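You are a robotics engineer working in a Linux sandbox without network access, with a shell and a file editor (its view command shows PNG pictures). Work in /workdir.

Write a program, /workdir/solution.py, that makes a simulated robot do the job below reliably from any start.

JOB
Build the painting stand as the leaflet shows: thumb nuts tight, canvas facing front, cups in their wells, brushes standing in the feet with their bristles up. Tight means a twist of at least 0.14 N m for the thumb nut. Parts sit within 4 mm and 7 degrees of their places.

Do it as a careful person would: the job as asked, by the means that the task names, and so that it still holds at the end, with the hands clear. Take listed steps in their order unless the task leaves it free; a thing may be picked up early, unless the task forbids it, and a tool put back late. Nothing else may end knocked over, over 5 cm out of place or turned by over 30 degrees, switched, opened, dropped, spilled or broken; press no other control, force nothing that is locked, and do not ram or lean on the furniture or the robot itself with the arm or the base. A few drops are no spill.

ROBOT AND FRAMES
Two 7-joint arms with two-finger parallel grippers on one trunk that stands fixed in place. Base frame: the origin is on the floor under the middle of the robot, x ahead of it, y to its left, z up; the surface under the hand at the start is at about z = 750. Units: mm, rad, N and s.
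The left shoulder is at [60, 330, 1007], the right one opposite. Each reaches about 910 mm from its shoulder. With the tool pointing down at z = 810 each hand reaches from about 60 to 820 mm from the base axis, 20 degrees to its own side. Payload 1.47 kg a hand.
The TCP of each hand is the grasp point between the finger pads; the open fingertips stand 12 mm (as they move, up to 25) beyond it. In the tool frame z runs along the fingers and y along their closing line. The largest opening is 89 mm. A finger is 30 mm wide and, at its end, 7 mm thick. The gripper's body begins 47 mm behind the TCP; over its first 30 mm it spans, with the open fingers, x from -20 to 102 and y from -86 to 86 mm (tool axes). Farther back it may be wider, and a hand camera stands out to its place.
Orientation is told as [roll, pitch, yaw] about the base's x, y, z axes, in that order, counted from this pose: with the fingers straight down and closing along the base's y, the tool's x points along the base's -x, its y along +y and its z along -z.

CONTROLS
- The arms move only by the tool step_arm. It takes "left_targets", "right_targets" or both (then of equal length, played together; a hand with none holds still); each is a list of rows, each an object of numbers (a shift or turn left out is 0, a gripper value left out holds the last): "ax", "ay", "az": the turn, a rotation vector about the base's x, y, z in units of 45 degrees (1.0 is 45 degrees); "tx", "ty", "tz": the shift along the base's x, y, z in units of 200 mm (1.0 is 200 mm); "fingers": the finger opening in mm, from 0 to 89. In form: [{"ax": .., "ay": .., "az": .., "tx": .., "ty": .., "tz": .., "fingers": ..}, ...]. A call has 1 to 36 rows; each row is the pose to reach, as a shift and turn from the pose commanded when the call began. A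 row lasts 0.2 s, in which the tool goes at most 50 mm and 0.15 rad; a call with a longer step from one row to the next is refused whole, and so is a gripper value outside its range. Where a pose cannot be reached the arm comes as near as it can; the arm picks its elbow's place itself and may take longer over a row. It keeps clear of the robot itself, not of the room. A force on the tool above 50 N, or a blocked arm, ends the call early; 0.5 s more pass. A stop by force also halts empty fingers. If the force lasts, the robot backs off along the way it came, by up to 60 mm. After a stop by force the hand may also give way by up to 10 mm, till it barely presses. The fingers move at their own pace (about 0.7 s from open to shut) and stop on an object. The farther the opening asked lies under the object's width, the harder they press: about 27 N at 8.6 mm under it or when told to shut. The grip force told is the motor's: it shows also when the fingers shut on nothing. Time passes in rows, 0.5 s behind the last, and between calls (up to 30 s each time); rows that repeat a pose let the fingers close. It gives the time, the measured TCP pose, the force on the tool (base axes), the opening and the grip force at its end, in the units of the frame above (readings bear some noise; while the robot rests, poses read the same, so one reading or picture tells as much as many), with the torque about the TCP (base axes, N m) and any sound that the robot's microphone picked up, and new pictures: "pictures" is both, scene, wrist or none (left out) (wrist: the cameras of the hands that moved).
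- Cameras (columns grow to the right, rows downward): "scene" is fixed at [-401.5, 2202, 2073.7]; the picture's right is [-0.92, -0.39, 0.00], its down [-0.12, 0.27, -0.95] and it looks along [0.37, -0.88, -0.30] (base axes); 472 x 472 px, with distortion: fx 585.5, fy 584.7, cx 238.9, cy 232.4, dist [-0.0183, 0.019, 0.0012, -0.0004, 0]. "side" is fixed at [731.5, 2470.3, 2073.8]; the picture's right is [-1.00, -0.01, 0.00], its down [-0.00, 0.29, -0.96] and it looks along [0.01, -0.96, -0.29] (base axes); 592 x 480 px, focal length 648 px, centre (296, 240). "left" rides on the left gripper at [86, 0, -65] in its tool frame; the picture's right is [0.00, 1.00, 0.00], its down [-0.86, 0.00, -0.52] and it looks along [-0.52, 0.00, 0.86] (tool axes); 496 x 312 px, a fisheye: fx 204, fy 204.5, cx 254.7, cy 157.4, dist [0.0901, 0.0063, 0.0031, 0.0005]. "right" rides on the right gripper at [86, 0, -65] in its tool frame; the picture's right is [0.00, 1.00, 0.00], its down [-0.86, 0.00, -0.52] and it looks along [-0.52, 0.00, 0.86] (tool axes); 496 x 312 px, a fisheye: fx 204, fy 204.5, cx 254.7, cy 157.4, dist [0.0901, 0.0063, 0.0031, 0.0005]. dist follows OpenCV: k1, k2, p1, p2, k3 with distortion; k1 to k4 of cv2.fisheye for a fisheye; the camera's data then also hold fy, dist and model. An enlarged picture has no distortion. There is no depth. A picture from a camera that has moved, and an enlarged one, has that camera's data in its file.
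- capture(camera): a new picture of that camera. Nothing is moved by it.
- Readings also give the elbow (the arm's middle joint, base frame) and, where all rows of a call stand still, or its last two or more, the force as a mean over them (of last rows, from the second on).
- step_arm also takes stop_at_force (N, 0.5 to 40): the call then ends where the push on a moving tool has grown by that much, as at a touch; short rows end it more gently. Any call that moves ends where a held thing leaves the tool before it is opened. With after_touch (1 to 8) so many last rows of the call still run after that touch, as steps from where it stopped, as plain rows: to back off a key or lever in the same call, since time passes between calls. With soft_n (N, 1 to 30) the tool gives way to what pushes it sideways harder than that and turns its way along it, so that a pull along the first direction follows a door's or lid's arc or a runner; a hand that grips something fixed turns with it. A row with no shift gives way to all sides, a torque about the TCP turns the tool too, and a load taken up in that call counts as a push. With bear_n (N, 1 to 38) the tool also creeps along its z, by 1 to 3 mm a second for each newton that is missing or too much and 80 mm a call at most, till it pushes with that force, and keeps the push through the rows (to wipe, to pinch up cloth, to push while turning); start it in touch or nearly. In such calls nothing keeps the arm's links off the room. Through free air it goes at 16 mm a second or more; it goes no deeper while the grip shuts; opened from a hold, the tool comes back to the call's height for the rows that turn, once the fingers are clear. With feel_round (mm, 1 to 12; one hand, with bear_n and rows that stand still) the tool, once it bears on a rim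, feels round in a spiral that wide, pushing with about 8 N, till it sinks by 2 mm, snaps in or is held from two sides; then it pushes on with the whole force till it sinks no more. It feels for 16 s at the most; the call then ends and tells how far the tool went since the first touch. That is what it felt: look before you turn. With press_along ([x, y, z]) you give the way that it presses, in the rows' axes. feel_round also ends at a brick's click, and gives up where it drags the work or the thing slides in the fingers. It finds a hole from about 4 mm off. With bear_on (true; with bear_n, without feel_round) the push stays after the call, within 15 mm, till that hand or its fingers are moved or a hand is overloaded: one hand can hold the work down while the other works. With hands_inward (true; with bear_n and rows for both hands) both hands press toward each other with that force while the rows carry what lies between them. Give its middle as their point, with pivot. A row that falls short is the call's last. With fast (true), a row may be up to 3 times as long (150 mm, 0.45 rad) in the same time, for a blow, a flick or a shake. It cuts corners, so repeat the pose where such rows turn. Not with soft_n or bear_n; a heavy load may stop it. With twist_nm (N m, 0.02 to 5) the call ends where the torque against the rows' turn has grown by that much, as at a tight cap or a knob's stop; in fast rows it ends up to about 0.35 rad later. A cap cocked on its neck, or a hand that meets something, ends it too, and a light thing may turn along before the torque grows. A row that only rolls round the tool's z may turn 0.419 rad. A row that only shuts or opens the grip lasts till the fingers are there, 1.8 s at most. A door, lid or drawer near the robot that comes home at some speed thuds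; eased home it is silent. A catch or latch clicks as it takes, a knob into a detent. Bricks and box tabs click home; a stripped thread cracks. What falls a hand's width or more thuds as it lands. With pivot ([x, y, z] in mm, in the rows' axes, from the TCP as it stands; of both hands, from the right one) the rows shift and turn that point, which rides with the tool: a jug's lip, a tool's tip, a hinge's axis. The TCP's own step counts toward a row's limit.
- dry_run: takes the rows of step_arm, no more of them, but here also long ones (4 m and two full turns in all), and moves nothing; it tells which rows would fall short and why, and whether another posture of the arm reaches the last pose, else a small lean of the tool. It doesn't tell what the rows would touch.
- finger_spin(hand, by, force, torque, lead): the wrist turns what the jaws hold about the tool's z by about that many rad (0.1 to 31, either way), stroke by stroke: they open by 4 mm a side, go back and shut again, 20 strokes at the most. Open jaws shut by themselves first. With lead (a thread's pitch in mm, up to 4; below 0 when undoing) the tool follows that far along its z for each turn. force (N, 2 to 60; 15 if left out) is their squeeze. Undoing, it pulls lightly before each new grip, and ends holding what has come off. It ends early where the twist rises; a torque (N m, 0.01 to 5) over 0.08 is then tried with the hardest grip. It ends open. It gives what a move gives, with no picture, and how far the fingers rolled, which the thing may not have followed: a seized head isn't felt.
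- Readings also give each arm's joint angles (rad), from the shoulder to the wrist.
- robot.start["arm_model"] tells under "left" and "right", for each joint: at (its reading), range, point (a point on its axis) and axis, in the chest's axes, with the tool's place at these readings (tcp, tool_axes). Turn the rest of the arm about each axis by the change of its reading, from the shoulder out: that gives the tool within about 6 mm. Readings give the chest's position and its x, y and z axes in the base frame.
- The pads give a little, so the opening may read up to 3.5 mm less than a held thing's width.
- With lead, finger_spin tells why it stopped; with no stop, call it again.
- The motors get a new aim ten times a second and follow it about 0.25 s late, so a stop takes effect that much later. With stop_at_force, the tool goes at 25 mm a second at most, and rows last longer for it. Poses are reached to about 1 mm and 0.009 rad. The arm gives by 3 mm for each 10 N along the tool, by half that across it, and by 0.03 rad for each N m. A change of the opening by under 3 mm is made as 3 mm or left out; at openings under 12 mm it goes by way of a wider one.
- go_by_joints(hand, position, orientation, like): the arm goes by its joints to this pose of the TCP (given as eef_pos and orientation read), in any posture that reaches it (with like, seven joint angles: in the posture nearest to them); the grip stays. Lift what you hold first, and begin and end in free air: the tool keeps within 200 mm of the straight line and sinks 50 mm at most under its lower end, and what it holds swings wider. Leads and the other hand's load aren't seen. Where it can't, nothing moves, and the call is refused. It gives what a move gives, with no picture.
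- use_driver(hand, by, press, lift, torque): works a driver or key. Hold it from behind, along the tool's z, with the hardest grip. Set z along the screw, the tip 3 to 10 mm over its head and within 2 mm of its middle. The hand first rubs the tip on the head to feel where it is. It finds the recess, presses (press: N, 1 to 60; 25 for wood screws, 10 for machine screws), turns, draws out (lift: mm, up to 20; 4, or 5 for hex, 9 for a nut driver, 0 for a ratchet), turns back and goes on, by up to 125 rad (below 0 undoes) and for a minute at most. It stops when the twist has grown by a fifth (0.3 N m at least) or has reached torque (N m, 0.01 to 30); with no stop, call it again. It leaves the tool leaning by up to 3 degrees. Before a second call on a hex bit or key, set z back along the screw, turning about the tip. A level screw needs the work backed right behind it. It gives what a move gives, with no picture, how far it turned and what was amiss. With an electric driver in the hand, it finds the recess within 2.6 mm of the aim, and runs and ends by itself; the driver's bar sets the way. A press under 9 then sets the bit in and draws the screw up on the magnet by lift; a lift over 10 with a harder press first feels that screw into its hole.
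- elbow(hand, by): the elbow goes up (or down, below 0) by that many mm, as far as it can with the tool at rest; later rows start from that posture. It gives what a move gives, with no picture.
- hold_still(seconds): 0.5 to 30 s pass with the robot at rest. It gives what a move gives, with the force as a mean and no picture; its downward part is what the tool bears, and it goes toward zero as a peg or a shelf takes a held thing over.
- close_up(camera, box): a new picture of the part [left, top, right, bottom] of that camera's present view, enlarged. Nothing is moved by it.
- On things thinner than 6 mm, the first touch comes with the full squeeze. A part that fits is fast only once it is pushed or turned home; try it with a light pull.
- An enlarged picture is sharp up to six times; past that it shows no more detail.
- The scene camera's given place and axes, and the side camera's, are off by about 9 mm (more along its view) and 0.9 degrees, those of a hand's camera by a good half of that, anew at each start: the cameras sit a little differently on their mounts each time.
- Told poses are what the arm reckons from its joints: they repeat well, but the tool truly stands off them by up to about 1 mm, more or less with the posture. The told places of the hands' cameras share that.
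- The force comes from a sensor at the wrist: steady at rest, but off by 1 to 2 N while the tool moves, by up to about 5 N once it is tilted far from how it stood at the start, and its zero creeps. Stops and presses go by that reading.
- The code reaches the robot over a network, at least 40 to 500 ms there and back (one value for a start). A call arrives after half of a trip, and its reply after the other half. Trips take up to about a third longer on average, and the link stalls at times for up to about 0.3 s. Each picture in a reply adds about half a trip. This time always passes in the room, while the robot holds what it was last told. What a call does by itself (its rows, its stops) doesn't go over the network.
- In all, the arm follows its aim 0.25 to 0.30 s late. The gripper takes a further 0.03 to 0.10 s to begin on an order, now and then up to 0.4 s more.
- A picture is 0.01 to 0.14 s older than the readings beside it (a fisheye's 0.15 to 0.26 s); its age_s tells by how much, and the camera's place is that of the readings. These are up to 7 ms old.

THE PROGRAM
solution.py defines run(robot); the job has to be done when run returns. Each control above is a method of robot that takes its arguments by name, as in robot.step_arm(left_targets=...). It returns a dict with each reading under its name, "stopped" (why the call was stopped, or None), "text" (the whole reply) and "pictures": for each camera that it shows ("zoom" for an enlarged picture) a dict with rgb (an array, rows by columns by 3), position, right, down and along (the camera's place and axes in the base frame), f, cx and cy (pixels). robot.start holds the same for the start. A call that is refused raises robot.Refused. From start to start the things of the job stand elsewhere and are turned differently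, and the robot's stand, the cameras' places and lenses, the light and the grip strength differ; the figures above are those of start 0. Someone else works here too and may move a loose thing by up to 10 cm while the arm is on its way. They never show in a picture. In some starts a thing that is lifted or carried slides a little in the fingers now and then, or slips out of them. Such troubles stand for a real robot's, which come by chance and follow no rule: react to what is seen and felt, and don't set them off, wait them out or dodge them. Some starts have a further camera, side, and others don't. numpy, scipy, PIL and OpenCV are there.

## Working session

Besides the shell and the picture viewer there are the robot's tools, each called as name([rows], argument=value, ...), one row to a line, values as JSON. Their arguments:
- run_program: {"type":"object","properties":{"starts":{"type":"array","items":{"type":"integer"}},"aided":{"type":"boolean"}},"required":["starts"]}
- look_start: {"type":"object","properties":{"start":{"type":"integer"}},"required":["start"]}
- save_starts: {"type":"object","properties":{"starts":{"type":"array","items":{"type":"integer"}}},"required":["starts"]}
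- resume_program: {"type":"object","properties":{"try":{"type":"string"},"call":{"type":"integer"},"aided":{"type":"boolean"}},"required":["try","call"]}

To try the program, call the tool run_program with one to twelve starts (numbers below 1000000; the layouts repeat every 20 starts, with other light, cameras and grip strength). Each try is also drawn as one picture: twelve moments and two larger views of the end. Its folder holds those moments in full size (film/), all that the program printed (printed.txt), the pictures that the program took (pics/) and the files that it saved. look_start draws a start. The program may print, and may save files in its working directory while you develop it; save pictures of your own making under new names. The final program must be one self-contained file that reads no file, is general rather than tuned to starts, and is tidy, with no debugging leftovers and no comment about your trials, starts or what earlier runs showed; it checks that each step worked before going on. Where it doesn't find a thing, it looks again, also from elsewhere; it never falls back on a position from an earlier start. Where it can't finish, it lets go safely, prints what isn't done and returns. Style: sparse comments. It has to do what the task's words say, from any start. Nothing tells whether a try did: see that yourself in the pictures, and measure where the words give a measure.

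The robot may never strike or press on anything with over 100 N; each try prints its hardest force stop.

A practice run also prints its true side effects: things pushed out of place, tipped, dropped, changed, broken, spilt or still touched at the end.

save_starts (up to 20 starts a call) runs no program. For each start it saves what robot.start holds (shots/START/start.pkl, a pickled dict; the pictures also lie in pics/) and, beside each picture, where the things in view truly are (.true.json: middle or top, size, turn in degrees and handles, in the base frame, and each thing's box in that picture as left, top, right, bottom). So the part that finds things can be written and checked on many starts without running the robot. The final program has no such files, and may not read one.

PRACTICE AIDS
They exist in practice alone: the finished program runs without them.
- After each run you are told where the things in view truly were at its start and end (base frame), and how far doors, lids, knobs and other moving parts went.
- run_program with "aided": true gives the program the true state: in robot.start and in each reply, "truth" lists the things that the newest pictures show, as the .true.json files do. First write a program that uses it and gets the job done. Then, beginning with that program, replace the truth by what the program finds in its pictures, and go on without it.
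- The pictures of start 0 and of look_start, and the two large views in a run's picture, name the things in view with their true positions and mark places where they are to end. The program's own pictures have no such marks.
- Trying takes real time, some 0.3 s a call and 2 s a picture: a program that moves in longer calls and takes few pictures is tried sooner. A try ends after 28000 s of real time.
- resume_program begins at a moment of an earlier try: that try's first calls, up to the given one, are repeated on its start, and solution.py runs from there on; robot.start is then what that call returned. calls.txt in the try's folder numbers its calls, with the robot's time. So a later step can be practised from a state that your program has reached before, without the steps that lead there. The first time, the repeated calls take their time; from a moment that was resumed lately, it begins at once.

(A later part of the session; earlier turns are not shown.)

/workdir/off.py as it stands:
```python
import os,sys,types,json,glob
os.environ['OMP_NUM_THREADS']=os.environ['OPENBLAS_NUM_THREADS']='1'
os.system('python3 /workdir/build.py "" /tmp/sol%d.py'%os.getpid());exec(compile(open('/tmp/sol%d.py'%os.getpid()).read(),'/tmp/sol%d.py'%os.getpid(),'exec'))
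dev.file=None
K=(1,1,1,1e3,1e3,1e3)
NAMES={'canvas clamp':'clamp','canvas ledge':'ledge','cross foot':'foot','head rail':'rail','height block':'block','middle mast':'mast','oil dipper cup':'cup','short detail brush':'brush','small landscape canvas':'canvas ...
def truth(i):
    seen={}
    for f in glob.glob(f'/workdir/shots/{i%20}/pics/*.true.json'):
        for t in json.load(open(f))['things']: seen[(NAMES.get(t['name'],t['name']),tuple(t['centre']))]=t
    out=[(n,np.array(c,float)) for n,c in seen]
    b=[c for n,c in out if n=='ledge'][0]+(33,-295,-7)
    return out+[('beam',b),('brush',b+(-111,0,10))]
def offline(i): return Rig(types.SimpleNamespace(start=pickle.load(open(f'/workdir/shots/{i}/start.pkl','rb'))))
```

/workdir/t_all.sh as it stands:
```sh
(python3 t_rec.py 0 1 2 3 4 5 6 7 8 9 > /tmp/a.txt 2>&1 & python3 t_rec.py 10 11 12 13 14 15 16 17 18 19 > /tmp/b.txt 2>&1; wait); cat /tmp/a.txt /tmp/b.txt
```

```bash
cd /workdir && cat src/35_find.py src/36_hunt.py
```

```text
# ---------------------------------------------------------------- finding parts in pictures

CELL = 2.0
SURE, LIKELY, FAINT = 0.8, 0.55, 0.42
FLAT, LOOSE = (6, 6, 0.1, 1e-4, 1e-4, 0.1), (12, 12, 4, 0.1, 0.1, 0.1)


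def up_to(axis):
    """A turn that brings this axis of a part to the top."""
    return spin(np.pi * X) if axis[2] < -0.9 else spin(unit(cross(axis, Z)) * angle(axis, Z))


class Chart:
    """The views of one station laid flat on a level plane: colours, and how the edges run."""

    def __init__(self, views, level, low, high):
        self.station, self.level, self.low = views[0].station, level, np.asarray(low, float)
        x, y = np.meshgrid(*[np.arange(a, b, CELL) for a, b in zip(low, high)], indexing='ij')
        self.points = points = np.c_[x.ravel(), y.ravel(), np.full(x.size, level)]
        layers, depth = np.zeros(x.shape + (5,), np.float32), np.zeros(x.shape)
        for view in views:
            uv = view.project(points)
            blur = 0.4 * CELL * view.f[0] / (self.station.T[2, 3] - level)
            rgb = cv2.remap(cv2.GaussianBlur(view.rgb.astype(np.float32), (0, 0), blur),
                            uv.reshape(*x.shape, 2).astype(np.float32), None, cv2.INTER_LINEAR)
            log = np.log(rgb + 30)
            log = 2 * log - log.mean(2, keepdims=True)
            gx, gy = cv2.Sobel(log, -1, 0, 1) / 4, cv2.Sobel(log, -1, 1, 0) / 4
            xx, yy, xy = (gx * gx).mean(2), (gy * gy).mean(2), (gx * gy).mean(2)
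            inside = cv2.distanceTransform(view.inside(uv).reshape(x.shape).astype(np.uint8), cv2.DIST_C, 3)
            better = inside > np.maximum(depth, 1)
            layers[better] = np.dstack([rgb, np.dstack([xx - yy, 2 * xy]) / (xx + yy + 0.15 ** 2)[..., None]])[better]
            depth[better] = inside[better]
        self.rgb, self.edges, self.shown = layers[..., :3], cv2.GaussianBlur(layers[..., 3:], (0, 0), 0.7), depth > 3

    def colour(self, paint, rest=Z):
        """How like the paint each cell looks. Steel looks darker than the ground if it stands, brighter if it lies."""
        if paint == 'linen':
            return sky_blue(self.rgb, self.station.eye.tint)
        like = likeness(self.rgb, paint, self.station.eye.tint)
        if paint == 'steel':
            grey = self.rgb.mean(2) + 5
            darker = np.log(cv2.medianBlur(grey.clip(0, 255).astype(np.uint8), 25) / grey + 1e-3)
            like = like * np.clip(darker / (0.2 if rest[2] else -0.2), 0, 1)
        return like

    def suggest(self, kind, rest, ground, most=5):
        """Rough poses at which the part, lying with that axis up, would match, each with its merit."""
        R = up_to(rest)
        corners = apply(R, kind.solid.corners())
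        top, length = corners[:, 2].max(), norm(corners[:, :2]).max()
        P, tangent, out, weight, sort = kind.seen_from(3000 * rest + 1e-3, 6000)
        P, tangent = (apply(R, v) @ (1, 1j, 0) for v in (P, tangent))
        normal = 1j * tangent * np.sign((apply(R, out) @ (1, -1j, 0) * 1j * tangent).real)
        weight = weight * np.where(sort == 0, 1, 0.4)
        weight, painted = weight / weight.sum(), (sort == 0) / max((sort == 0).sum(), 1)
        eye = self.station.T[:3, 3]
        z = 0.7 * kind.perch - corners[:, 2].min()
        scale = (eye[2] - self.level) / (eye[2] - self.level + 14 - z - top)
        half = int(scale * (length + 6) / CELL) + 1
        layers = np.dstack([self.edges, self.colour(kind.paint, rest)]).astype(np.float32)
        layers = cv2.copyMakeBorder(layers, half, half, half, half, cv2.BORDER_CONSTANT)
        upright = kind.round and abs(rest[2]) > 0.9
        yaws = np.linspace(0, np.pi, 1 if upright else int(np.pi * length / 6) + 3, endpoint=False)
        best, best_yaw = np.full(self.rgb.shape[:2], -9.0), np.zeros(self.rgb.shape[:2])
        for yaw in yaws:
            spun = np.exp(1j * yaw)
            cells = [(scale * (P + d * normal) * spun / CELL).round() for d in (0, -3, 4)]
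            rows, columns = (int(max(np.abs(f(c)).max() for c in cells)) for f in (np.real, np.imag))
            pattern = np.zeros((2 * rows + 1, 2 * columns + 1, 3), np.float32)
            double = (normal * spun) ** 2 * weight
            for cell, layer, amount in ((0, 0, double.real), (0, 1, double.imag), (1, 2, 0.4 * painted),
                                        (2, 2, (1.5 if kind.paint == 'linen' else -0.2) * painted)):
                np.add.at(pattern[..., layer], (cells[cell].real.astype(int) + rows, cells[cell].imag.astype(int) + columns), amount)
            merit = cv2.matchTemplate(layers[half - rows:len(layers) - half + rows, half - columns:layers.shape[1] - half + columns],
                                      pattern, cv2.TM_CCORR)
            best_yaw[merit > best] = yaw
            best = np.maximum(best, merit)
        peaks = np.argwhere(best >= cv2.dilate(best, np.ones((13, 13))))
        found = []
        for i, j in peaks[np.argsort(-best[tuple(peaks.T)])[:most]]:
            xy = eye[:2] + (self.low + CELL * np.array([i, j]) - eye[:2]) / scale
            found.append((best[i, j], pose(np.r_[xy, ground(xy) + z], turn(best_yaw[i, j] * Z)) @ R))
        return found


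@functools.cache
def lookalikes(kind):
    """The turns that leave a part's rough outline as it is but not the part itself."""
    size, found = kind.high - kind.low, []
    for R in sorted(Rotation.create_group('O').as_matrix().round(), key=lambda R: -np.trace(R)):
        T = pose(kind.heart) @ pose(R=R) @ pose(-kind.heart)
        if (np.abs(np.log(np.abs(R) @ size / size)) < 0.4).all() and not any(
                np.allclose(T, F @ S, atol=1e-6) for F in found for S in kind.turns):
            found.append(T)
    return found


def showing(views, kind, T):
    corners = apply(T, np.r_[kind.solid.corners(), [np.zeros(3)]])
    return [view for view in views if view.inside(view.project(corners), -20).any()]


def painting(T, views, blind):
    """How much of the canvas's front is blue, and how much brighter its upper half, the sky, is; None if unseen."""
    grid = np.array([(-8, y, z) for y in range(-66, 67, 12) for z in range(-42, 43, 12)])
    points, colours, heights = apply(T, grid), [np.zeros((0, 3))], []
    for view in views:
        eye, uv = view.station.T[:3, 3], view.project(points)
        seen = view.inside(uv) & ~(blind + view.station.blind).hides(points, eye)
        if seen.any() and unit(eye - T[:3, 3]) @ T[:3, 0] < -0.15:
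            colours.append(view.sample(uv[seen][None])[0])
            heights += list(grid[seen, 2])
    rgb, upper = np.concatenate(colours), np.array(heights) > 0
    if min(upper.sum(), (~upper).sum()) < 8:
        return None
    return sky_blue(rgb, views[0].station.eye.tint).mean(), np.log((rgb[upper].mean() + 5) / (rgb[~upper].mean() + 5))


def colours_at(points, views, blind):
    """The colours at some groups of points, from each view that shows a group's first point."""
    found = [np.zeros((0, points.shape[1], 3))]
    for view in views:
        uv = view.project(points.reshape(-1, 3)).reshape(len(points), -1, 2)
        seen = view.inside(uv[:, 0]) & ~(blind + view.station.blind).hides(points[:, 0], view.station.T[:3, 3])
        if seen.any():
            found.append(view.sample(uv[seen]))
    return np.concatenate(found)


def filling(kind, T, views, blind):
    """How well the colours inside the part's outline suit it."""
    like = np.concatenate([likeness(colours_at(apply(T, kind.core)[:, None], [view], blind), kind.paint, view.station.eye.tint)
                           for view in views] + [np.zeros((0, 1))])
    return np.minimum(3 * like, 1).sum() / max(len(like), 1)


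def shine(T, views, blind):
    """How much of a cup's rim stands out as a bright line."""
    ring = [[(r * np.cos(t), r * np.sin(t), 14.2) for r in (14.7, 14.2, 15.2, 12.5, 17)] for t in np.arange(0, 360, 10) * DEG]
    grey = colours_at(apply(T, ring), views, blind + KIT['cup'].opaque.at(T)).mean(2) + 10
    return np.clip(np.log(grey[:, :3].max(1) / grey[:, 3:].min(1)) / 0.2, 0, 1) @ (grey[:, :3].max(1) > 1.03 * grey[:, 3:].max(1)) / (len(grey) + 5)


def gleam(T, views, blind):
    """How much of a lying cup's wall shows bright, even stripes that stop at its ends."""
    marks = [np.zeros(3)]
    for view in views:
        eye = apply(inv(T), view.station.T[:3, 3])
        stripes = [[(15 * np.cos(t), 15 * np.sin(t), z) for z in (0, -10, -5, 5, 10, -17.5, 17.5)]
                   for t in np.arctan2(eye[1], eye[0]) + np.linspace(-0.6, 0.6, 9)]
        rgb = colours_at(apply(T, stripes), [view], blind)
        wall, ends = np.split(np.log(rgb.mean(2) + 10), [5], 1)
        marks.append(np.clip((wall.min(1) - ends.max(1)) / 0.15, 0, 1) * np.clip(2 - np.ptp(wall, axis=1) / 0.1, 0, 1)
                     * likeness(rgb[:, 0], 'steel', view.station.eye.tint, 1.5))
    return np.concatenate(marks).mean()


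def settled(kind, T, views, blind, reach, sway=None, sigma=LOOSE):
    body, views = Body(kind, T, sigma), showing(views, kind, T)
    body.traces = fit([body], views, blind + kind.props_at(T), reach, sway) if views else []
    if kind.name == 'canvas':
        blue, sky = painting(body.T, views, blind) or (0.12, 0.02 * body.T[2, 2])
        body.score *= min(0.6 + 2 * blue, 1.15)
        body.worth += body.count * min(blue, 0.3) * (2 + np.sign(sky))
    elif kind.name != 'cup':
        body.credit(min(filling(kind, body.T, views, blind) - 0.8, 0))
    elif body.T[2, 2] > 0.7:
        body.credit(0.5 * (shine(body.T, views, blind) - 0.6))
    elif body.T[2, 2] < -0.7:
        body.credit(0.5 * (0.2 - shine(body.T @ spin(np.pi * X), views, blind)) - 0.1)
    elif views and norm(views[0].station.T[:3, 3] - T[:3, 3]) > 280:
        body.credit(0.6 * (gleam(body.T, views, blind) - 0.3))
    return body


def askew(kind, T):
    """Twists to the ways in which a part seen at T might lie instead: higher, lower, leaning on something, or toppled."""
    way, size, shifts = kind.way(T), kind.high - kind.low, [6 * Z, 12 * Z]
    if size.max() > 60:
        shifts += [13 * way, 0.8 * size.min() * T[:3, size.argmin()]]
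        leans = [22 * way, 45 * way, 13 * cross(Z, way)]
    else:
        ways = [turn(a * DEG * Z) @ way for a in (0, 45, 90, 135)]
        shifts += [15 * way for way in ways]
        leans = [lean * way for way in ways for lean in (26, 85)[:len(kind.rests)]]
    return [side * twist for twist in [np.r_[shift, 0, 0, 0] for shift in shifts]
            + [np.r_[0, 0, 0, lean * DEG] for lean in leans] for side in (1, -1)]


def laid_flat(kind, T, level):
    """The nearest pose in which the part rests squarely at that level."""
    axis = np.argmax(np.abs(T[2, :3]))
    up = T[:3, axis] * np.sign(T[2, axis])
    flat = nudged(T, np.r_[0, 0, 0, unit(cross(up, Z)) * angle(up, Z)])
    return raised(flat, level - apply(flat, kind.solid.corners())[:, 2].min())


def is_sure(body):
    return body.score > SURE and body.lead > 0.05 * body.count


def merit_of(body):
    return body.worth + 0.05 * body.count * body.flat


class Finder:
    """Works out from some views, near or far ones, how a loose part lies among the other things."""

    def __init__(self, rig, views, others, near):
        self.views, self.ground, self.near = views, rig.ground, near
        self.blind, self.bed = rig.hiding + others, rig.bed + others

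    def settle(self, kind, T, reach, flat=False):
        """The fit that begins at T, marked down as far as the part would float or sink into something."""
        sway = (0.8, 0.003) if self.near else (0.6, 0.0015) if flat else (0.4, 0.0007)
        body = settled(kind, T, self.views, self.blind, reach, sway, FLAT if flat else LOOSE)
        gap = kind.solid.at(body.T).gap(self.bed)
        body.credit(-0.025 * max(gap - kind.perch - 6, (0 if self.near else -3) - gap, 0))
        body.flat = flat
        return body

    def grounded(self, body):
        """The body lying flat on the board, the table or its props, if the views allow that."""
        kind = body.shape
        lowest = apply(body.T, kind.solid.corners())[:, 2].min()
        level = max(self.ground(point) for point in apply(body.T, 0.8 * kind.core))
        flats = [self.settle(kind, laid_flat(kind, body.T, level + perch), 4, True)
                 for perch in {0, kind.perch} if abs(level + perch - lowest) < 14 and body.score > 0.35]
        flat = max(flats, key=merit_of, default=body)
        return flat if flat.score > body.score - 0.06 else body

    def among_lookalikes(self, body):
        """The best of the body and its lookalikes. Its lead tells by how much it beats the next."""
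        turns = lookalikes(body.shape)[1:] if body.score > 0.2 else []
        body.worth += 0.01 * body.count
        rivals = sorted([body] + [self.settle(body.shape, body.T @ F, 5) for F in turns], key=merit_of, reverse=True)
        best, *rest = sorted([self.grounded(rival) for rival in rivals[:3]], key=merit_of, reverse=True)
        best.lead = merit_of(best) - merit_of(rest[0]) if rest else np.inf
        return best

    def best_pose(self, kind, T, thorough):
        """The pose near T that the views bear out best."""
        plain = rival = self.settle(kind, T, 9)
        best = self.among_lookalikes(plain)
        for twist in askew(kind, T) if thorough and best.score < 0.9 else ():
            if rival.score < 0.9:
                rival = max(rival, self.settle(kind, nudged(T, twist), 8), key=merit_of)
        return best if rival is plain else max(best, self.among_lookalikes(rival), key=merit_of)


def overlap(kind, T, others):
    """Whether the part would take up room that one of the others has."""
    return kind.solid.grown(-2).at(T).gap(Boxes.join(o.solid.at(at) for o, at in others), 1) < -1


def chart_of(sight, rig):
    """The chart of one station's views, lined up on the base beam where that shows."""
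    beam, station = Body(rig.beam.kind, rig.beam.T, (0.01, 0.01, 0.01, 1e-5, 1e-5, 1e-5)), sight[0].station
    fit([beam], showing(sight, beam.shape, beam.T), rig.blind(rig.beam), 6, (1.0, 0.004))
    dev.log('registered', station.sway * dev.K, beam.score, beam.count, level=1)
    if beam.score > 0.7:
        station.told = station.T @ inv(station.eye.mount)
    station.sway, below = np.zeros(6), station.T[:2, 3]
    return Chart(sight, rig.middle[2] + 10, below - (250, 230), below + (330, 230))


def recognise(kinds, sights, rig):
    """Looks for parts of these kinds in the views of some stations: as they come in the kit, then lying on any face,
    then fallen anyhow. Gives the bodies found beyond doubt and, after them, the doubtful ones, the best first."""
    views, charts = sum(sights, []), [chart_of(sight, rig) for sight in sights if sight]
    taken = [(p.kind, p.T) for p in rig.parts]
    wanted, found, doubtful, hints = list(kinds), [], [], {kind: [] for kind in kinds}
    for effort in range(3 if charts else 0):
        for kind in dict.fromkeys(wanted):
            others = Boxes.join(k.opaque.at(at) for k, at in taken)
            if effort < 2:
                hints[kind] += [hint for rest in (kind.rests[:1], kind.rests[1:])[effort] for chart in charts
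                                for hint in chart.suggest(kind, rest, rig.ground)]
                poses = [T for _, T in sorted(hints[kind], key=lambda hint: -hint[0])]
            else:
                poses = hunt(kind, charts, rig.hiding + rig.props + others, rig.middle)
            seen = []
            for T in poses:
                if kind not in wanted or len(seen) > 3 + effort + wanted.count(kind):
                    break
                if overlap(kind, T, taken) and effort < 2 or any(
                        norm(T[:3, 3] - S[:3, 3]) < 12 and abs(T[2, :3] @ S[2, :3]) > 0.9 for S in seen):
                    continue
                seen.append(T)
                if effort == 1 and not kind.perch:
                    T = raised(T, rig.middle[2] - BOARD / 2 - rig.ground(T[:3, 3]))
                body = Finder(rig, views, others, False).best_pose(kind, T, effort == 1 or effort == 2 and len(seen) < 3)
                dev.log('   try', kind.name, effort, T[:3, 3].round(), body.T[:3, 3].round(), body.T[2, :3], body.score, body.count, body.lead, level=1)
                odd = kind.paint == 'steel' and abs(body.T[2, 2]) < 0.5 or kind.name == 'block' and not body.flat
                if body.count < 50 or overlap(kind, body.T, taken):
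                    continue
                if body.score > SURE + 0.1 * odd:
                    wanted.remove(kind)
                    found.append(body)
                    taken.append((kind, body.T))
                else:
                    doubtful.append(body)
    return found + sorted(doubtful, key=lambda b: 0.15 * (abs(b.T[2, :3] @ b.shape.rests[0]) < 0.5) - b.score)


# ---------------------------------------------------------------- parts that lie in any odd way

BLURS = (3.0, 1.5, 0.5)


@functools.cache
def hull_of(kind):
    """A part's rough edges: points, the normals of the two faces at each, and the length that each stands for."""
    a, b, c = kind.high - np.abs(kind.heart) * Z
    outline = ([(a * np.cos(t), a * np.sin(t)) for t in np.arange(0, 360, 45) * DEG] if kind.round
               else [(-a, -b), (a, -b), (a, b), (-a, b)])
    table = np.array(Shape(kind.paint, max(a, b, c) / 6).prism(outline, 2, -c, c).rows)
    return table[:, :3] + kind.heart, table[:, 6:9], table[:, 9:12], table[:, 14] ** 2 / (table[:, 14] ** 2).sum()


class Clues:
    """The edges and colours in a chart that the known things don't account for."""

    def __init__(self, chart, kind, known, middle):
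        self.kind, self.eye, self.points, size = kind, chart.station.T[:3, 3], chart.points, chart.shown.shape
        top, face = (known + chart.station.blind).first_hits(self.eye + 1.2 * (chart.points - self.eye), self.eye)
        self.top, board, tint = top.reshape(size), middle[2], chart.station.eye.tint
        ahead = self.eye[0] - middle[0] + (chart.points[:, 0].reshape(size) - self.eye[0]) * (self.eye[2] - self.top) / (self.eye[2] - chart.level)
        printed = (ahead > BOARD_X + 20) & (self.top > board - 8) & (kind.high.max() < 30)
        seams = cv2.morphologyEx(face.reshape(size), cv2.MORPH_GRADIENT, np.ones((3, 3))) > 0
        useful = chart.shown & (ahead > 8 - TABLE_X) & ~printed
        bare = (cv2.dilate((seams | (self.top > board + 1)).astype(np.uint8), np.ones((5, 5))) == 0) & useful
        paint = chart.colour(kind.paint)
        if kind.paint in ('steel', 'linen'):
            log, on_board = np.log(chart.rgb + 10), self.top > board - 4
            usual = [np.median(log[zone], 0) if zone.any() else 0 for zone in (bare & on_board, bare & ~on_board)]
            change = log - np.where(on_board[..., None], *usual)
            odd = np.clip(change.mean(2) / 0.2 - 0.75, 0, 1) * likeness(chart.rgb, kind.paint, tint)
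            paint = np.max([paint, odd, np.clip(np.abs(change).max(2) / 0.3 - 1.5, 0, kind.paint == 'linen')], 0)
        edges = chart.edges * (~seams & useful)[..., None]
        self.odds = (paint * bare * 3 + norm(edges)).ravel() ** 2 + 1e-9
        self.chart, self.bare, self.layers = chart, bare, {}
        for blur in BLURS:
            wide = cv2.GaussianBlur(edges, (0, 0), blur) * np.hypot(1, 0.7 * blur) @ (1, 1j)
            self.layers[blur] = wide.ravel(), cv2.GaussianBlur((paint - 0.3) * bare, (0, 0), blur).ravel()
        (x, y), deep = (self.eye[:2] - chart.low) / CELL, (self.eye[2] - chart.level) / CELL
        self.lens = np.array([(deep, 0, -x), (0, deep, -y), (0, 0, -1)]) @ pose(-self.eye)[:3]

    def cell(self, spots):
        rows, columns = self.top.shape
        return np.clip(spots.real + 0.5, 0, rows - 1).astype(int) * columns + np.clip(spots.imag + 0.5, 0, columns - 1).astype(int)

    def stripes(self):
        """Poses of a lying cup under the best of the short bright stripes, with their merits."""
        log, yaws, merits = cv2.GaussianBlur(np.log(self.chart.rgb.mean(2) + 10), (0, 0), 0.7), np.arange(0, 180, 15) * DEG, []
        for yaw in yaws:
            steps = np.array([-9, 0, 9, -20, 20, 6 + 10j, 6 - 10j, -6 + 10j, -6 - 10j]) * np.exp(1j * yaw) / CELL
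            wall, rest = np.split(np.array([np.roll(log, (round(s.real), round(s.imag)), (0, 1)) for s in steps]), [3])
            merits.append(wall.min(0) - rest.max(0))
        best = np.max(merits, 0) * likeness(self.chart.rgb, 'steel', self.chart.station.eye.tint, 1.5)
        best *= cv2.erode(self.bare.astype(np.uint8), np.ones((3, 3)))
        for i, j in np.argwhere((best > 0.06) & (best >= cv2.dilate(best, np.ones((13, 13))))):
            ray = self.points.reshape(*best.shape, 3)[i, j] - self.eye
            top = self.eye + ray * (self.top[i, j] + 30 - self.eye[2]) / ray[2]
            yield best[i, j], pose(top - 14 * Z, turn(yaws[np.argmax([m[i, j] for m in merits])] * Z)) @ up_to(X)

    def merits(self, poses, blur):
        """How well the part's outline would suit the clues at each of the poses."""
        points, first, second, lengths = hull_of(self.kind)
        eyes = ((self.eye - poses[:, :3, 3])[:, None] @ poses[:, :3, :3])[:, 0]
        facing, other = (eyes @ n.T > (points * n).sum(1) for n in (first, second))
        k, j = np.nonzero(facing != other)
        lenses = (self.lens @ poses).astype(np.float32)
        ends = [(lenses @ np.c_[p, np.ones(len(p))].T.astype(np.float32))[k, :, j].T
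                for p in (points, points + unit(cross(first, second)))]
        spots, ahead = ((u + 1j * v) / np.maximum(w, 30) for u, v, w in ends)
        step = np.abs(ahead - spots) + 1e-6
        out = (ahead - spots) / step * np.where(facing[k, j], -1j, 1j)
        edges, paint = self.layers[blur]
        at = self.cell(spots)
        suits = ((edges[at] * np.conj(out * out)).real - 0.15 + 0.6 * paint[self.cell(spots - 1.2 * out)]
                 - 0.3 * np.maximum(paint[self.cell(spots + (2 + blur) * out)], 0))
        seen = self.eye[2] - ends[0][2] > self.top.ravel()[at] - 4
        return np.bincount(k, suits * seen * lengths[j] * np.minimum(step * CELL, 1), len(poses))


def strewn(clue, known, count, random):
    """Random poses at which the part would cover one of the clues and lie on the known things."""
    points, low = hull_of(clue.kind)[0], clue.points[0]
    heights = known.first_hits(clue.points - 60 * Z, low + 1e5 * Z)[0].reshape(clue.top.shape)
    faces = Rotation.create_group('O').as_matrix()
    area = 1 / (np.abs(faces[:, 2]) @ clue.kind.high)
    leans = random.normal(size=(count, 3)) * (1, 1, 0) * random.choice((0, 0.15, 0.4, 0.9), (count, 1))
    R = ((Rotation.from_rotvec(random.uniform(-np.pi, np.pi, (count, 1)) * Z) * Rotation.from_rotvec(leans)).as_matrix()
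         @ faces[random.choice(24, count, p=area / area.sum())])
    rays = clue.points[random.choice(len(clue.odds), count, p=clue.odds / clue.odds.sum())] - clue.eye
    hull = points[::2] @ R.transpose(0, 2, 1)
    pins = hull[np.arange(count), random.integers(hull.shape[1], size=count)]
    perched, place = random.random(count) < 0.75, rays + clue.eye - pins
    for _ in range(3):
        under = heights.ravel()[clue.cell((place[:, None] + hull - low) @ (1, 1j, 0) / CELL)]
        z = (np.where(perched[:, None], under, np.median(under, 1, keepdims=True)) - hull[..., 2]).max(1)
        place = clue.eye + rays * ((z + pins[:, 2] - clue.eye[2]) / rays[:, 2])[:, None] - pins
    return np.concatenate([np.concatenate([R, place[..., None]], 2), np.tile(np.eye(4)[3:], (count, 1, 1))], 1)


def fittest(kind, poses, merits, count, apart):
    """The best poses that lie apart from each other."""
    shapes = np.c_[poses[:, :3, 3], ((poses[:, :3, :3] * kind.high ** 2) @ poses[:, :3, :3].transpose(0, 2, 1)).reshape(-1, 9) / (2 * norm(kind.high))]
    left, kept = np.argsort(-merits)[:20 * count], []
    while len(left) and len(kept) < count:
        kept.append(left[0])
        left = left[norm(shapes[left] - shapes[left[0]]) > apart]
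    return poses[kept]


def hunt(kind, charts, known, middle):
    """Rough poses, the best first, at which the part might lie, however it has fallen."""
    random, clues = np.random.default_rng(len(charts)), [Clues(chart, kind, known, middle) for chart in charts]

    def merits(poses, blur):
        return np.concatenate([sum(clue.merits(some, blur) for clue in clues) for some in np.array_split(poses, len(poses) // 2000 + 1)])

    poses = np.concatenate([strewn(clue, known, 12000, random) for clue in clues])
    levers = np.maximum(np.sqrt(norm(kind.high) ** 2 - kind.high ** 2), 12)
    for blur, count in zip(BLURS, (150, 60, 24)):
        poses = fittest(kind, poses, merits(poses, blur), count, 5 * blur + 4)
        for _ in range(14):
            twists = random.normal(size=(len(poses), 24, 6)) * blur * random.lognormal(-0.2, 0.8, (len(poses), 24, 6))
            twists[:, 0] = 0
            tries = np.repeat(poses, 24, 0)
            tries[:, :3, :3] = tries[:, :3, :3] @ Rotation.from_rotvec(twists.reshape(-1, 6)[:, 3:] / levers).as_matrix()
            tries[:, :3, 3] += twists.reshape(-1, 6)[:, :3]
            poses = tries[24 * np.arange(len(poses)) + merits(tries, blur).reshape(-1, 24).argmax(1)]
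    poses = fittest(kind, poses, merits(poses, BLURS[-1]), 6, 10)
    dev.log('hunt', kind.name, *[f'{T[:3, 3].round()} {m:.2f}' for T, m in zip(poses, merits(poses, BLURS[-1]))], level=1)
    stripes = sorted((s for clue in clues if kind.name == 'cup' for s in clue.stripes()), key=lambda s: -s[0])
    dev.log('stripes', *[f'{T[:3, 3].round()} {m:.2f}' for m, T in stripes[:8]], level=1)
    return [T for _, T in stripes[:3]] + list(poses)
```

```bash
cd /workdir && cp -r src src_026a && (time sh t_all.sh) 2>&1 | cut -c1-200 | tail -50
```

```text
0 024 27s 19 MISS [] rail 0.95/9.00 up[0.2, -0.0, 1.0] | nut 0.90/0.30 up[0.0, -0.4, 0.9]
1 025 53s 19 MISS [] cup 0.81/0.41 up[0.1, 0.1, 1.0] | block!![-2, -2, -3] 0.91/0.25 up[0.4, 0.0, 0.9] | washer 0.80/9.00 | nut 0.79/0.19 up[-0.0, 0.0, 1.0]
2 025 46s 19 MISS [] foot 0.96/0.03 | rail 0.94/9.00 up[-0.3, -0.1, 1.0] | nut 0.73/0.06 up[-0.0, 0.0, 1.0]
3 024 32s 19 MISS [] nut 0.84/0.29 up[0.9, -0.1, 0.5]
4 024 32s 19 MISS [] ledge!![-4, 0, 0] 0.99/0.25 | post!![-3, 1, 0] 0.88/0.08 | rail!![-4, 0, 0] 0.99/9.00 | clamp 0.96/0.30 up[-0.3, -0.0, 0.9]
5 025 25s 19 MISS [] clamp 0.98/0.18 up[0.2, 0.1, 1.0]
6 024 26s 19 MISS [] rail 0.84/9.00 up[0.2, -0.1, 1.0]
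7 024 26s 19 MISS [] rail 0.95/9.00 up[-0.2, -0.1, 1.0]
8 025 26s 19 MISS [] rail 0.90/9.00 up[0.1, -0.1, 1.0]
9 024 36s 19 MISS [] post!![4, 34, -7] 0.84/0.01
10 025 56s 19 MISS [] washer 0.79/9.00
11 024 28s 19 MISS [] rail 0.87/9.00 up[0.2, -0.0, 1.0] | block 0.95/0.33 up[-0.0, -0.4, 0.9]
12 025 26s 19 MISS [] rail 0.98/9.00 up[-0.1, -0.1, 1.0] | block 0.90/0.12 up[-0.0, 0.0, 1.0]
13 025 27s 19 MISS [] foot 0.97/0.00
14 025 29s 19 MISS [] foot 0.96/0.00 | rail 0.94/9.00 up[-0.1, 0.0, 1.0]
15 025 29s 19 MISS [] rail 0.89/9.00 up[-0.2, -0.1, 1.0] | block 0.93/0.25 up[0.4, -0.3, 0.9]
16 024 40s 18 MISS ['canvas'] block 0.96/0.32 up[0.4, 0.0, 0.9]
17 025 29s 19 MISS [] clamp 0.99/0.21 up[0.3, -0.0, 0.9]
18 025 31s 19 MISS [] clamp 0.99/0.28 up[-0.2, 0.0, 1.0] | rail 0.95/9.00 up[0.7, -0.0, 0.7]
19 025 27s 19 MISS [] block 0.92/0.23 up[-0.3, 0.2, 0.9] | block 0.95/0.26 up[0.0, -0.4, 0.9] | nut 0.90/0.32 up[0.0, -0.4, 0.9]

real	5m34.509s
user	10m51.109s
sys	0m1.521s
```

```bash
cd /workdir && cat t_rec.py; ls runs/024_start16/k*survey* runs/024_start9/k*survey* | head -20; grep -n "found" runs/024_start16/log.txt | head -22 | cut -c1-150;  grep -n "found post" runs/024_start9/log.txt | head -4 | cut -c1-150
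```

```text
exec(open('/workdir/off.py').read())
import time
dev.verbose=int(os.environ.get('V',0))
def pick(bodies,kinds,rig):
    kinds=list(kinds);out=[]
    for b in bodies:
        if b.shape in kinds and b.score>LIKELY and not overlap(b.shape,b.T,[(p.kind,p.T) for p in rig.parts]+[(o.shape,o.T) for o in out]): kinds.remove(b.shape);out.append(b)
    return out
for i in map(int,sys.argv[1:]):
    f=[f for f in sorted(glob.glob(f'runs/0[12][0-9]_start*/k0[01]*_survey.pkl')) if int(f.split('start')[1].split('/')[0])%20==i and int(f.split('/k')[1][:4])<110]
    f=min([x for x in f if os.path.dirname(x)==os.path.dirname(f[-1])])
    rig,sights=dev.load(f);t=time.process_time()
    if len(rig.parts)>1: print('not first',f);continue
    rig.beam.T=pose(rig.beam.place,turn(turn_of(rig.beam.T)[2]*Z));rig.furnish()
    found=pick(recognise(STOCK,sights,rig),STOCK,rig)
    tr=truth(i);out=[]
    for b in found:
        n=b.shape.name;ds=[b.T[:3,3]-c for m,c in tr if m==n];d=min(ds,key=norm) if ds else np.zeros(3)
        if norm(d)>3.5 or b.score<.75 or not is_sure(b) or not b.flat or n=='nut' and b.T[2,2]<.9: out.append('%s%s %.2f/%.2f%s'%(n,'' if norm(d)<3.5 else '!!'+str(d.round().astype(int).tolist()),b.score,min(b.lead/b.count,9),'' if b.flat and n!='nut' else ' up'+str(b.T[2,:3].round(1).tolist())))
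    print(i,f[5:8],'%.0fs'%(time.process_time()-t),len(found),'MISS',[k.name for k in set(STOCK) if STOCK.count(k)>[b.shape for b in found].count(k)],' | '.join(out),flush=True)
runs/024_start16/k0084_survey.pkl
runs/024_start16/k0086_survey.pkl
runs/024_start16/k0106_survey.pkl
runs/024_start16/k0207_survey.pkl
runs/024_start16/k0345_survey.pkl
runs/024_start16/k0382_survey.pkl
runs/024_start16/k0459_survey.pkl
runs/024_start16/k0533_survey.pkl
runs/024_start16/k0738_survey.pkl
runs/024_start16/k0774_survey.pkl
runs/024_start16/k0776_survey.pkl
runs/024_start16/k0796_survey.pkl
runs/024_start16/k0956_survey.pkl
runs/024_start16/k1114_survey.pkl
runs/024_start16/k1151_survey.pkl
runs/024_start9/k0091_survey.pkl
runs/024_start9/k0126_survey.pkl
runs/024_start9/k0208_survey.pkl
runs/024_start9/k0310_survey.pkl
runs/024_start9/k0347_survey.pkl
12:[84 104s c53] found ledge [592.1  264.83 768.87] [0. 0. 1.] 0.99 0.22 True True
13:[84 104s c53] found clamp [ 673.85 -280.47  768.88] [ 0. -0.  1.] 0.99 0.30 True True
14:[84 104s c53] found mast [661.6  259.74 772.89] [ 1. -0.  0.] 0.96 inf True True
15:[84 104s c53] found post [702.44 258.45 774.89] [ 1. -0.  0.] 0.87 0.08 True True
16:[84 104s c53] found post [742.09 258.34 774.89] [ 1. -0. -0.] 0.89 0.08 True True
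17:[84 104s c53] found foot [ 568.47 -280.3   774.9 ] [-0. -0.  1.] 0.97 0.15 True True
18:[84 104s c53] found foot [ 616.3  -280.28  774.89] [-0. -0.  1.] 0.99 0.16 True True
19:[84 104s c53] found rail [520.54 234.81 767.87] [-0. -0.  1.] 0.99 inf True True
20:[84 104s c53] found block [ 584.44 -420.36  776.88] [ 0. -0.  1.] 0.97 0.30 True True
21:[84 104s c53] found block [ 470.99 -393.92  768.5 ] [0.45 0.01 0.9 ] 0.96 0.33 False True
22:[84 104s c53] found brush [513.72 -30.51 772.5 ] [ 1. -0. -0.] 0.98 0.39 True True
23:[84 104s c53] found brush [737.64 -31.03 772.49] [ 1. -0. -0.] 0.97 0.37 True True
24:[84 104s c53] found nut [ 520.49 -342.1   769.38] [0. 0. 1.] 0.85 0.12 True True
25:[84 104s c53] found nut [522.7  364.67 769.38] [-0.  0.  1.] 0.93 0.28 True True
26:[84 104s c53] found cup [ 636.56 -434.9   775.89] [-0. -0.  1.] 0.88 0.42 True True
27:[84 104s c53] found washer [ 519.59 -260.04  770.9 ] [ 0. -0.  1.] 0.82 inf True True
28:[84 104s c53] found washer [ 519.72 -205.16  770.89] [ 0. -0.  1.] 0.88 inf True True
29:[84 104s c53] found cup [ 718.89 -415.68  775.89] [-0.  0.  1.] 0.76 0.34 True False
30:[106 170s c84] found canvas [ 737.53 -280.49  811.86] [0. 0. 1.] 0.74 0.61 True False
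58:[207 305s c97] found foot [ 631.79 -184.98  774.9 ] [-0.  0. -1.] 0.87 0.00 True False
106:[382 556s c132] found post [790.54  90.36 755.88] [1. 0. 0.] 0.86 0.00 True False
134:[459 691s c155] found block [ 443.29 -388.02  765.89] [-1.  0. -0.] 0.88 0.23 True True
17:[91 106s c40] found post [702.08 409.29 774.85] [ 1. -0. -0.] 0.87 0.08 True True
31:[91 106s c40] found post [745.66 404.54 767.85] [1. 0. 0.] 0.68 0.03 True False
98:[347 433s c69] found post [747.92 394.24 771.28] [0.98 0.18 0.09] 0.87 0.13 False True
```

```bash
cd /workdir && grep -n "GAPE" src/*.py | cut -c1-190
```

```text
src/50_plan.py:5:LIFT, HOVER, GAPE = 40.0, 20.0, 10.0
src/50_plan.py:245:        body = hand_boxes(width, GAPE)
src/50_plan.py:297:        gaps = gaps_at(hand_boxes(self.width + GAPE), poses, room.things + self.part.kind.solid.at(T), 10)
src/70_act.py:51:    if hand_boxes(plan.width, GAPE).at(at).gap(Room(arm, [part]).things + other_hand) < -0.7:
src/70_act.py:53:    arm.rows([pose(plan.pick_way) @ at] * 2, fingers=plan.width + GAPE)
src/70_act.py:64:        arm.grip(max(arm.width, plan.width) + GAPE)
src/70_act.py:197:    if arm.width < plan.width + GAPE - 3:
src/70_act.py:198:        arm.grip(plan.width + GAPE)
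src/75_shift.py:89:        taker = Boxes.join(hand_boxes(width, GAPE).at(grasp @ pose(-back * Z)) for back in (0, 15, 30, 45))
src/80_job.py:105:    hand, things = hand_boxes(plan.width, GAPE).at(inv(arm.hold)), Room(arm).things
```

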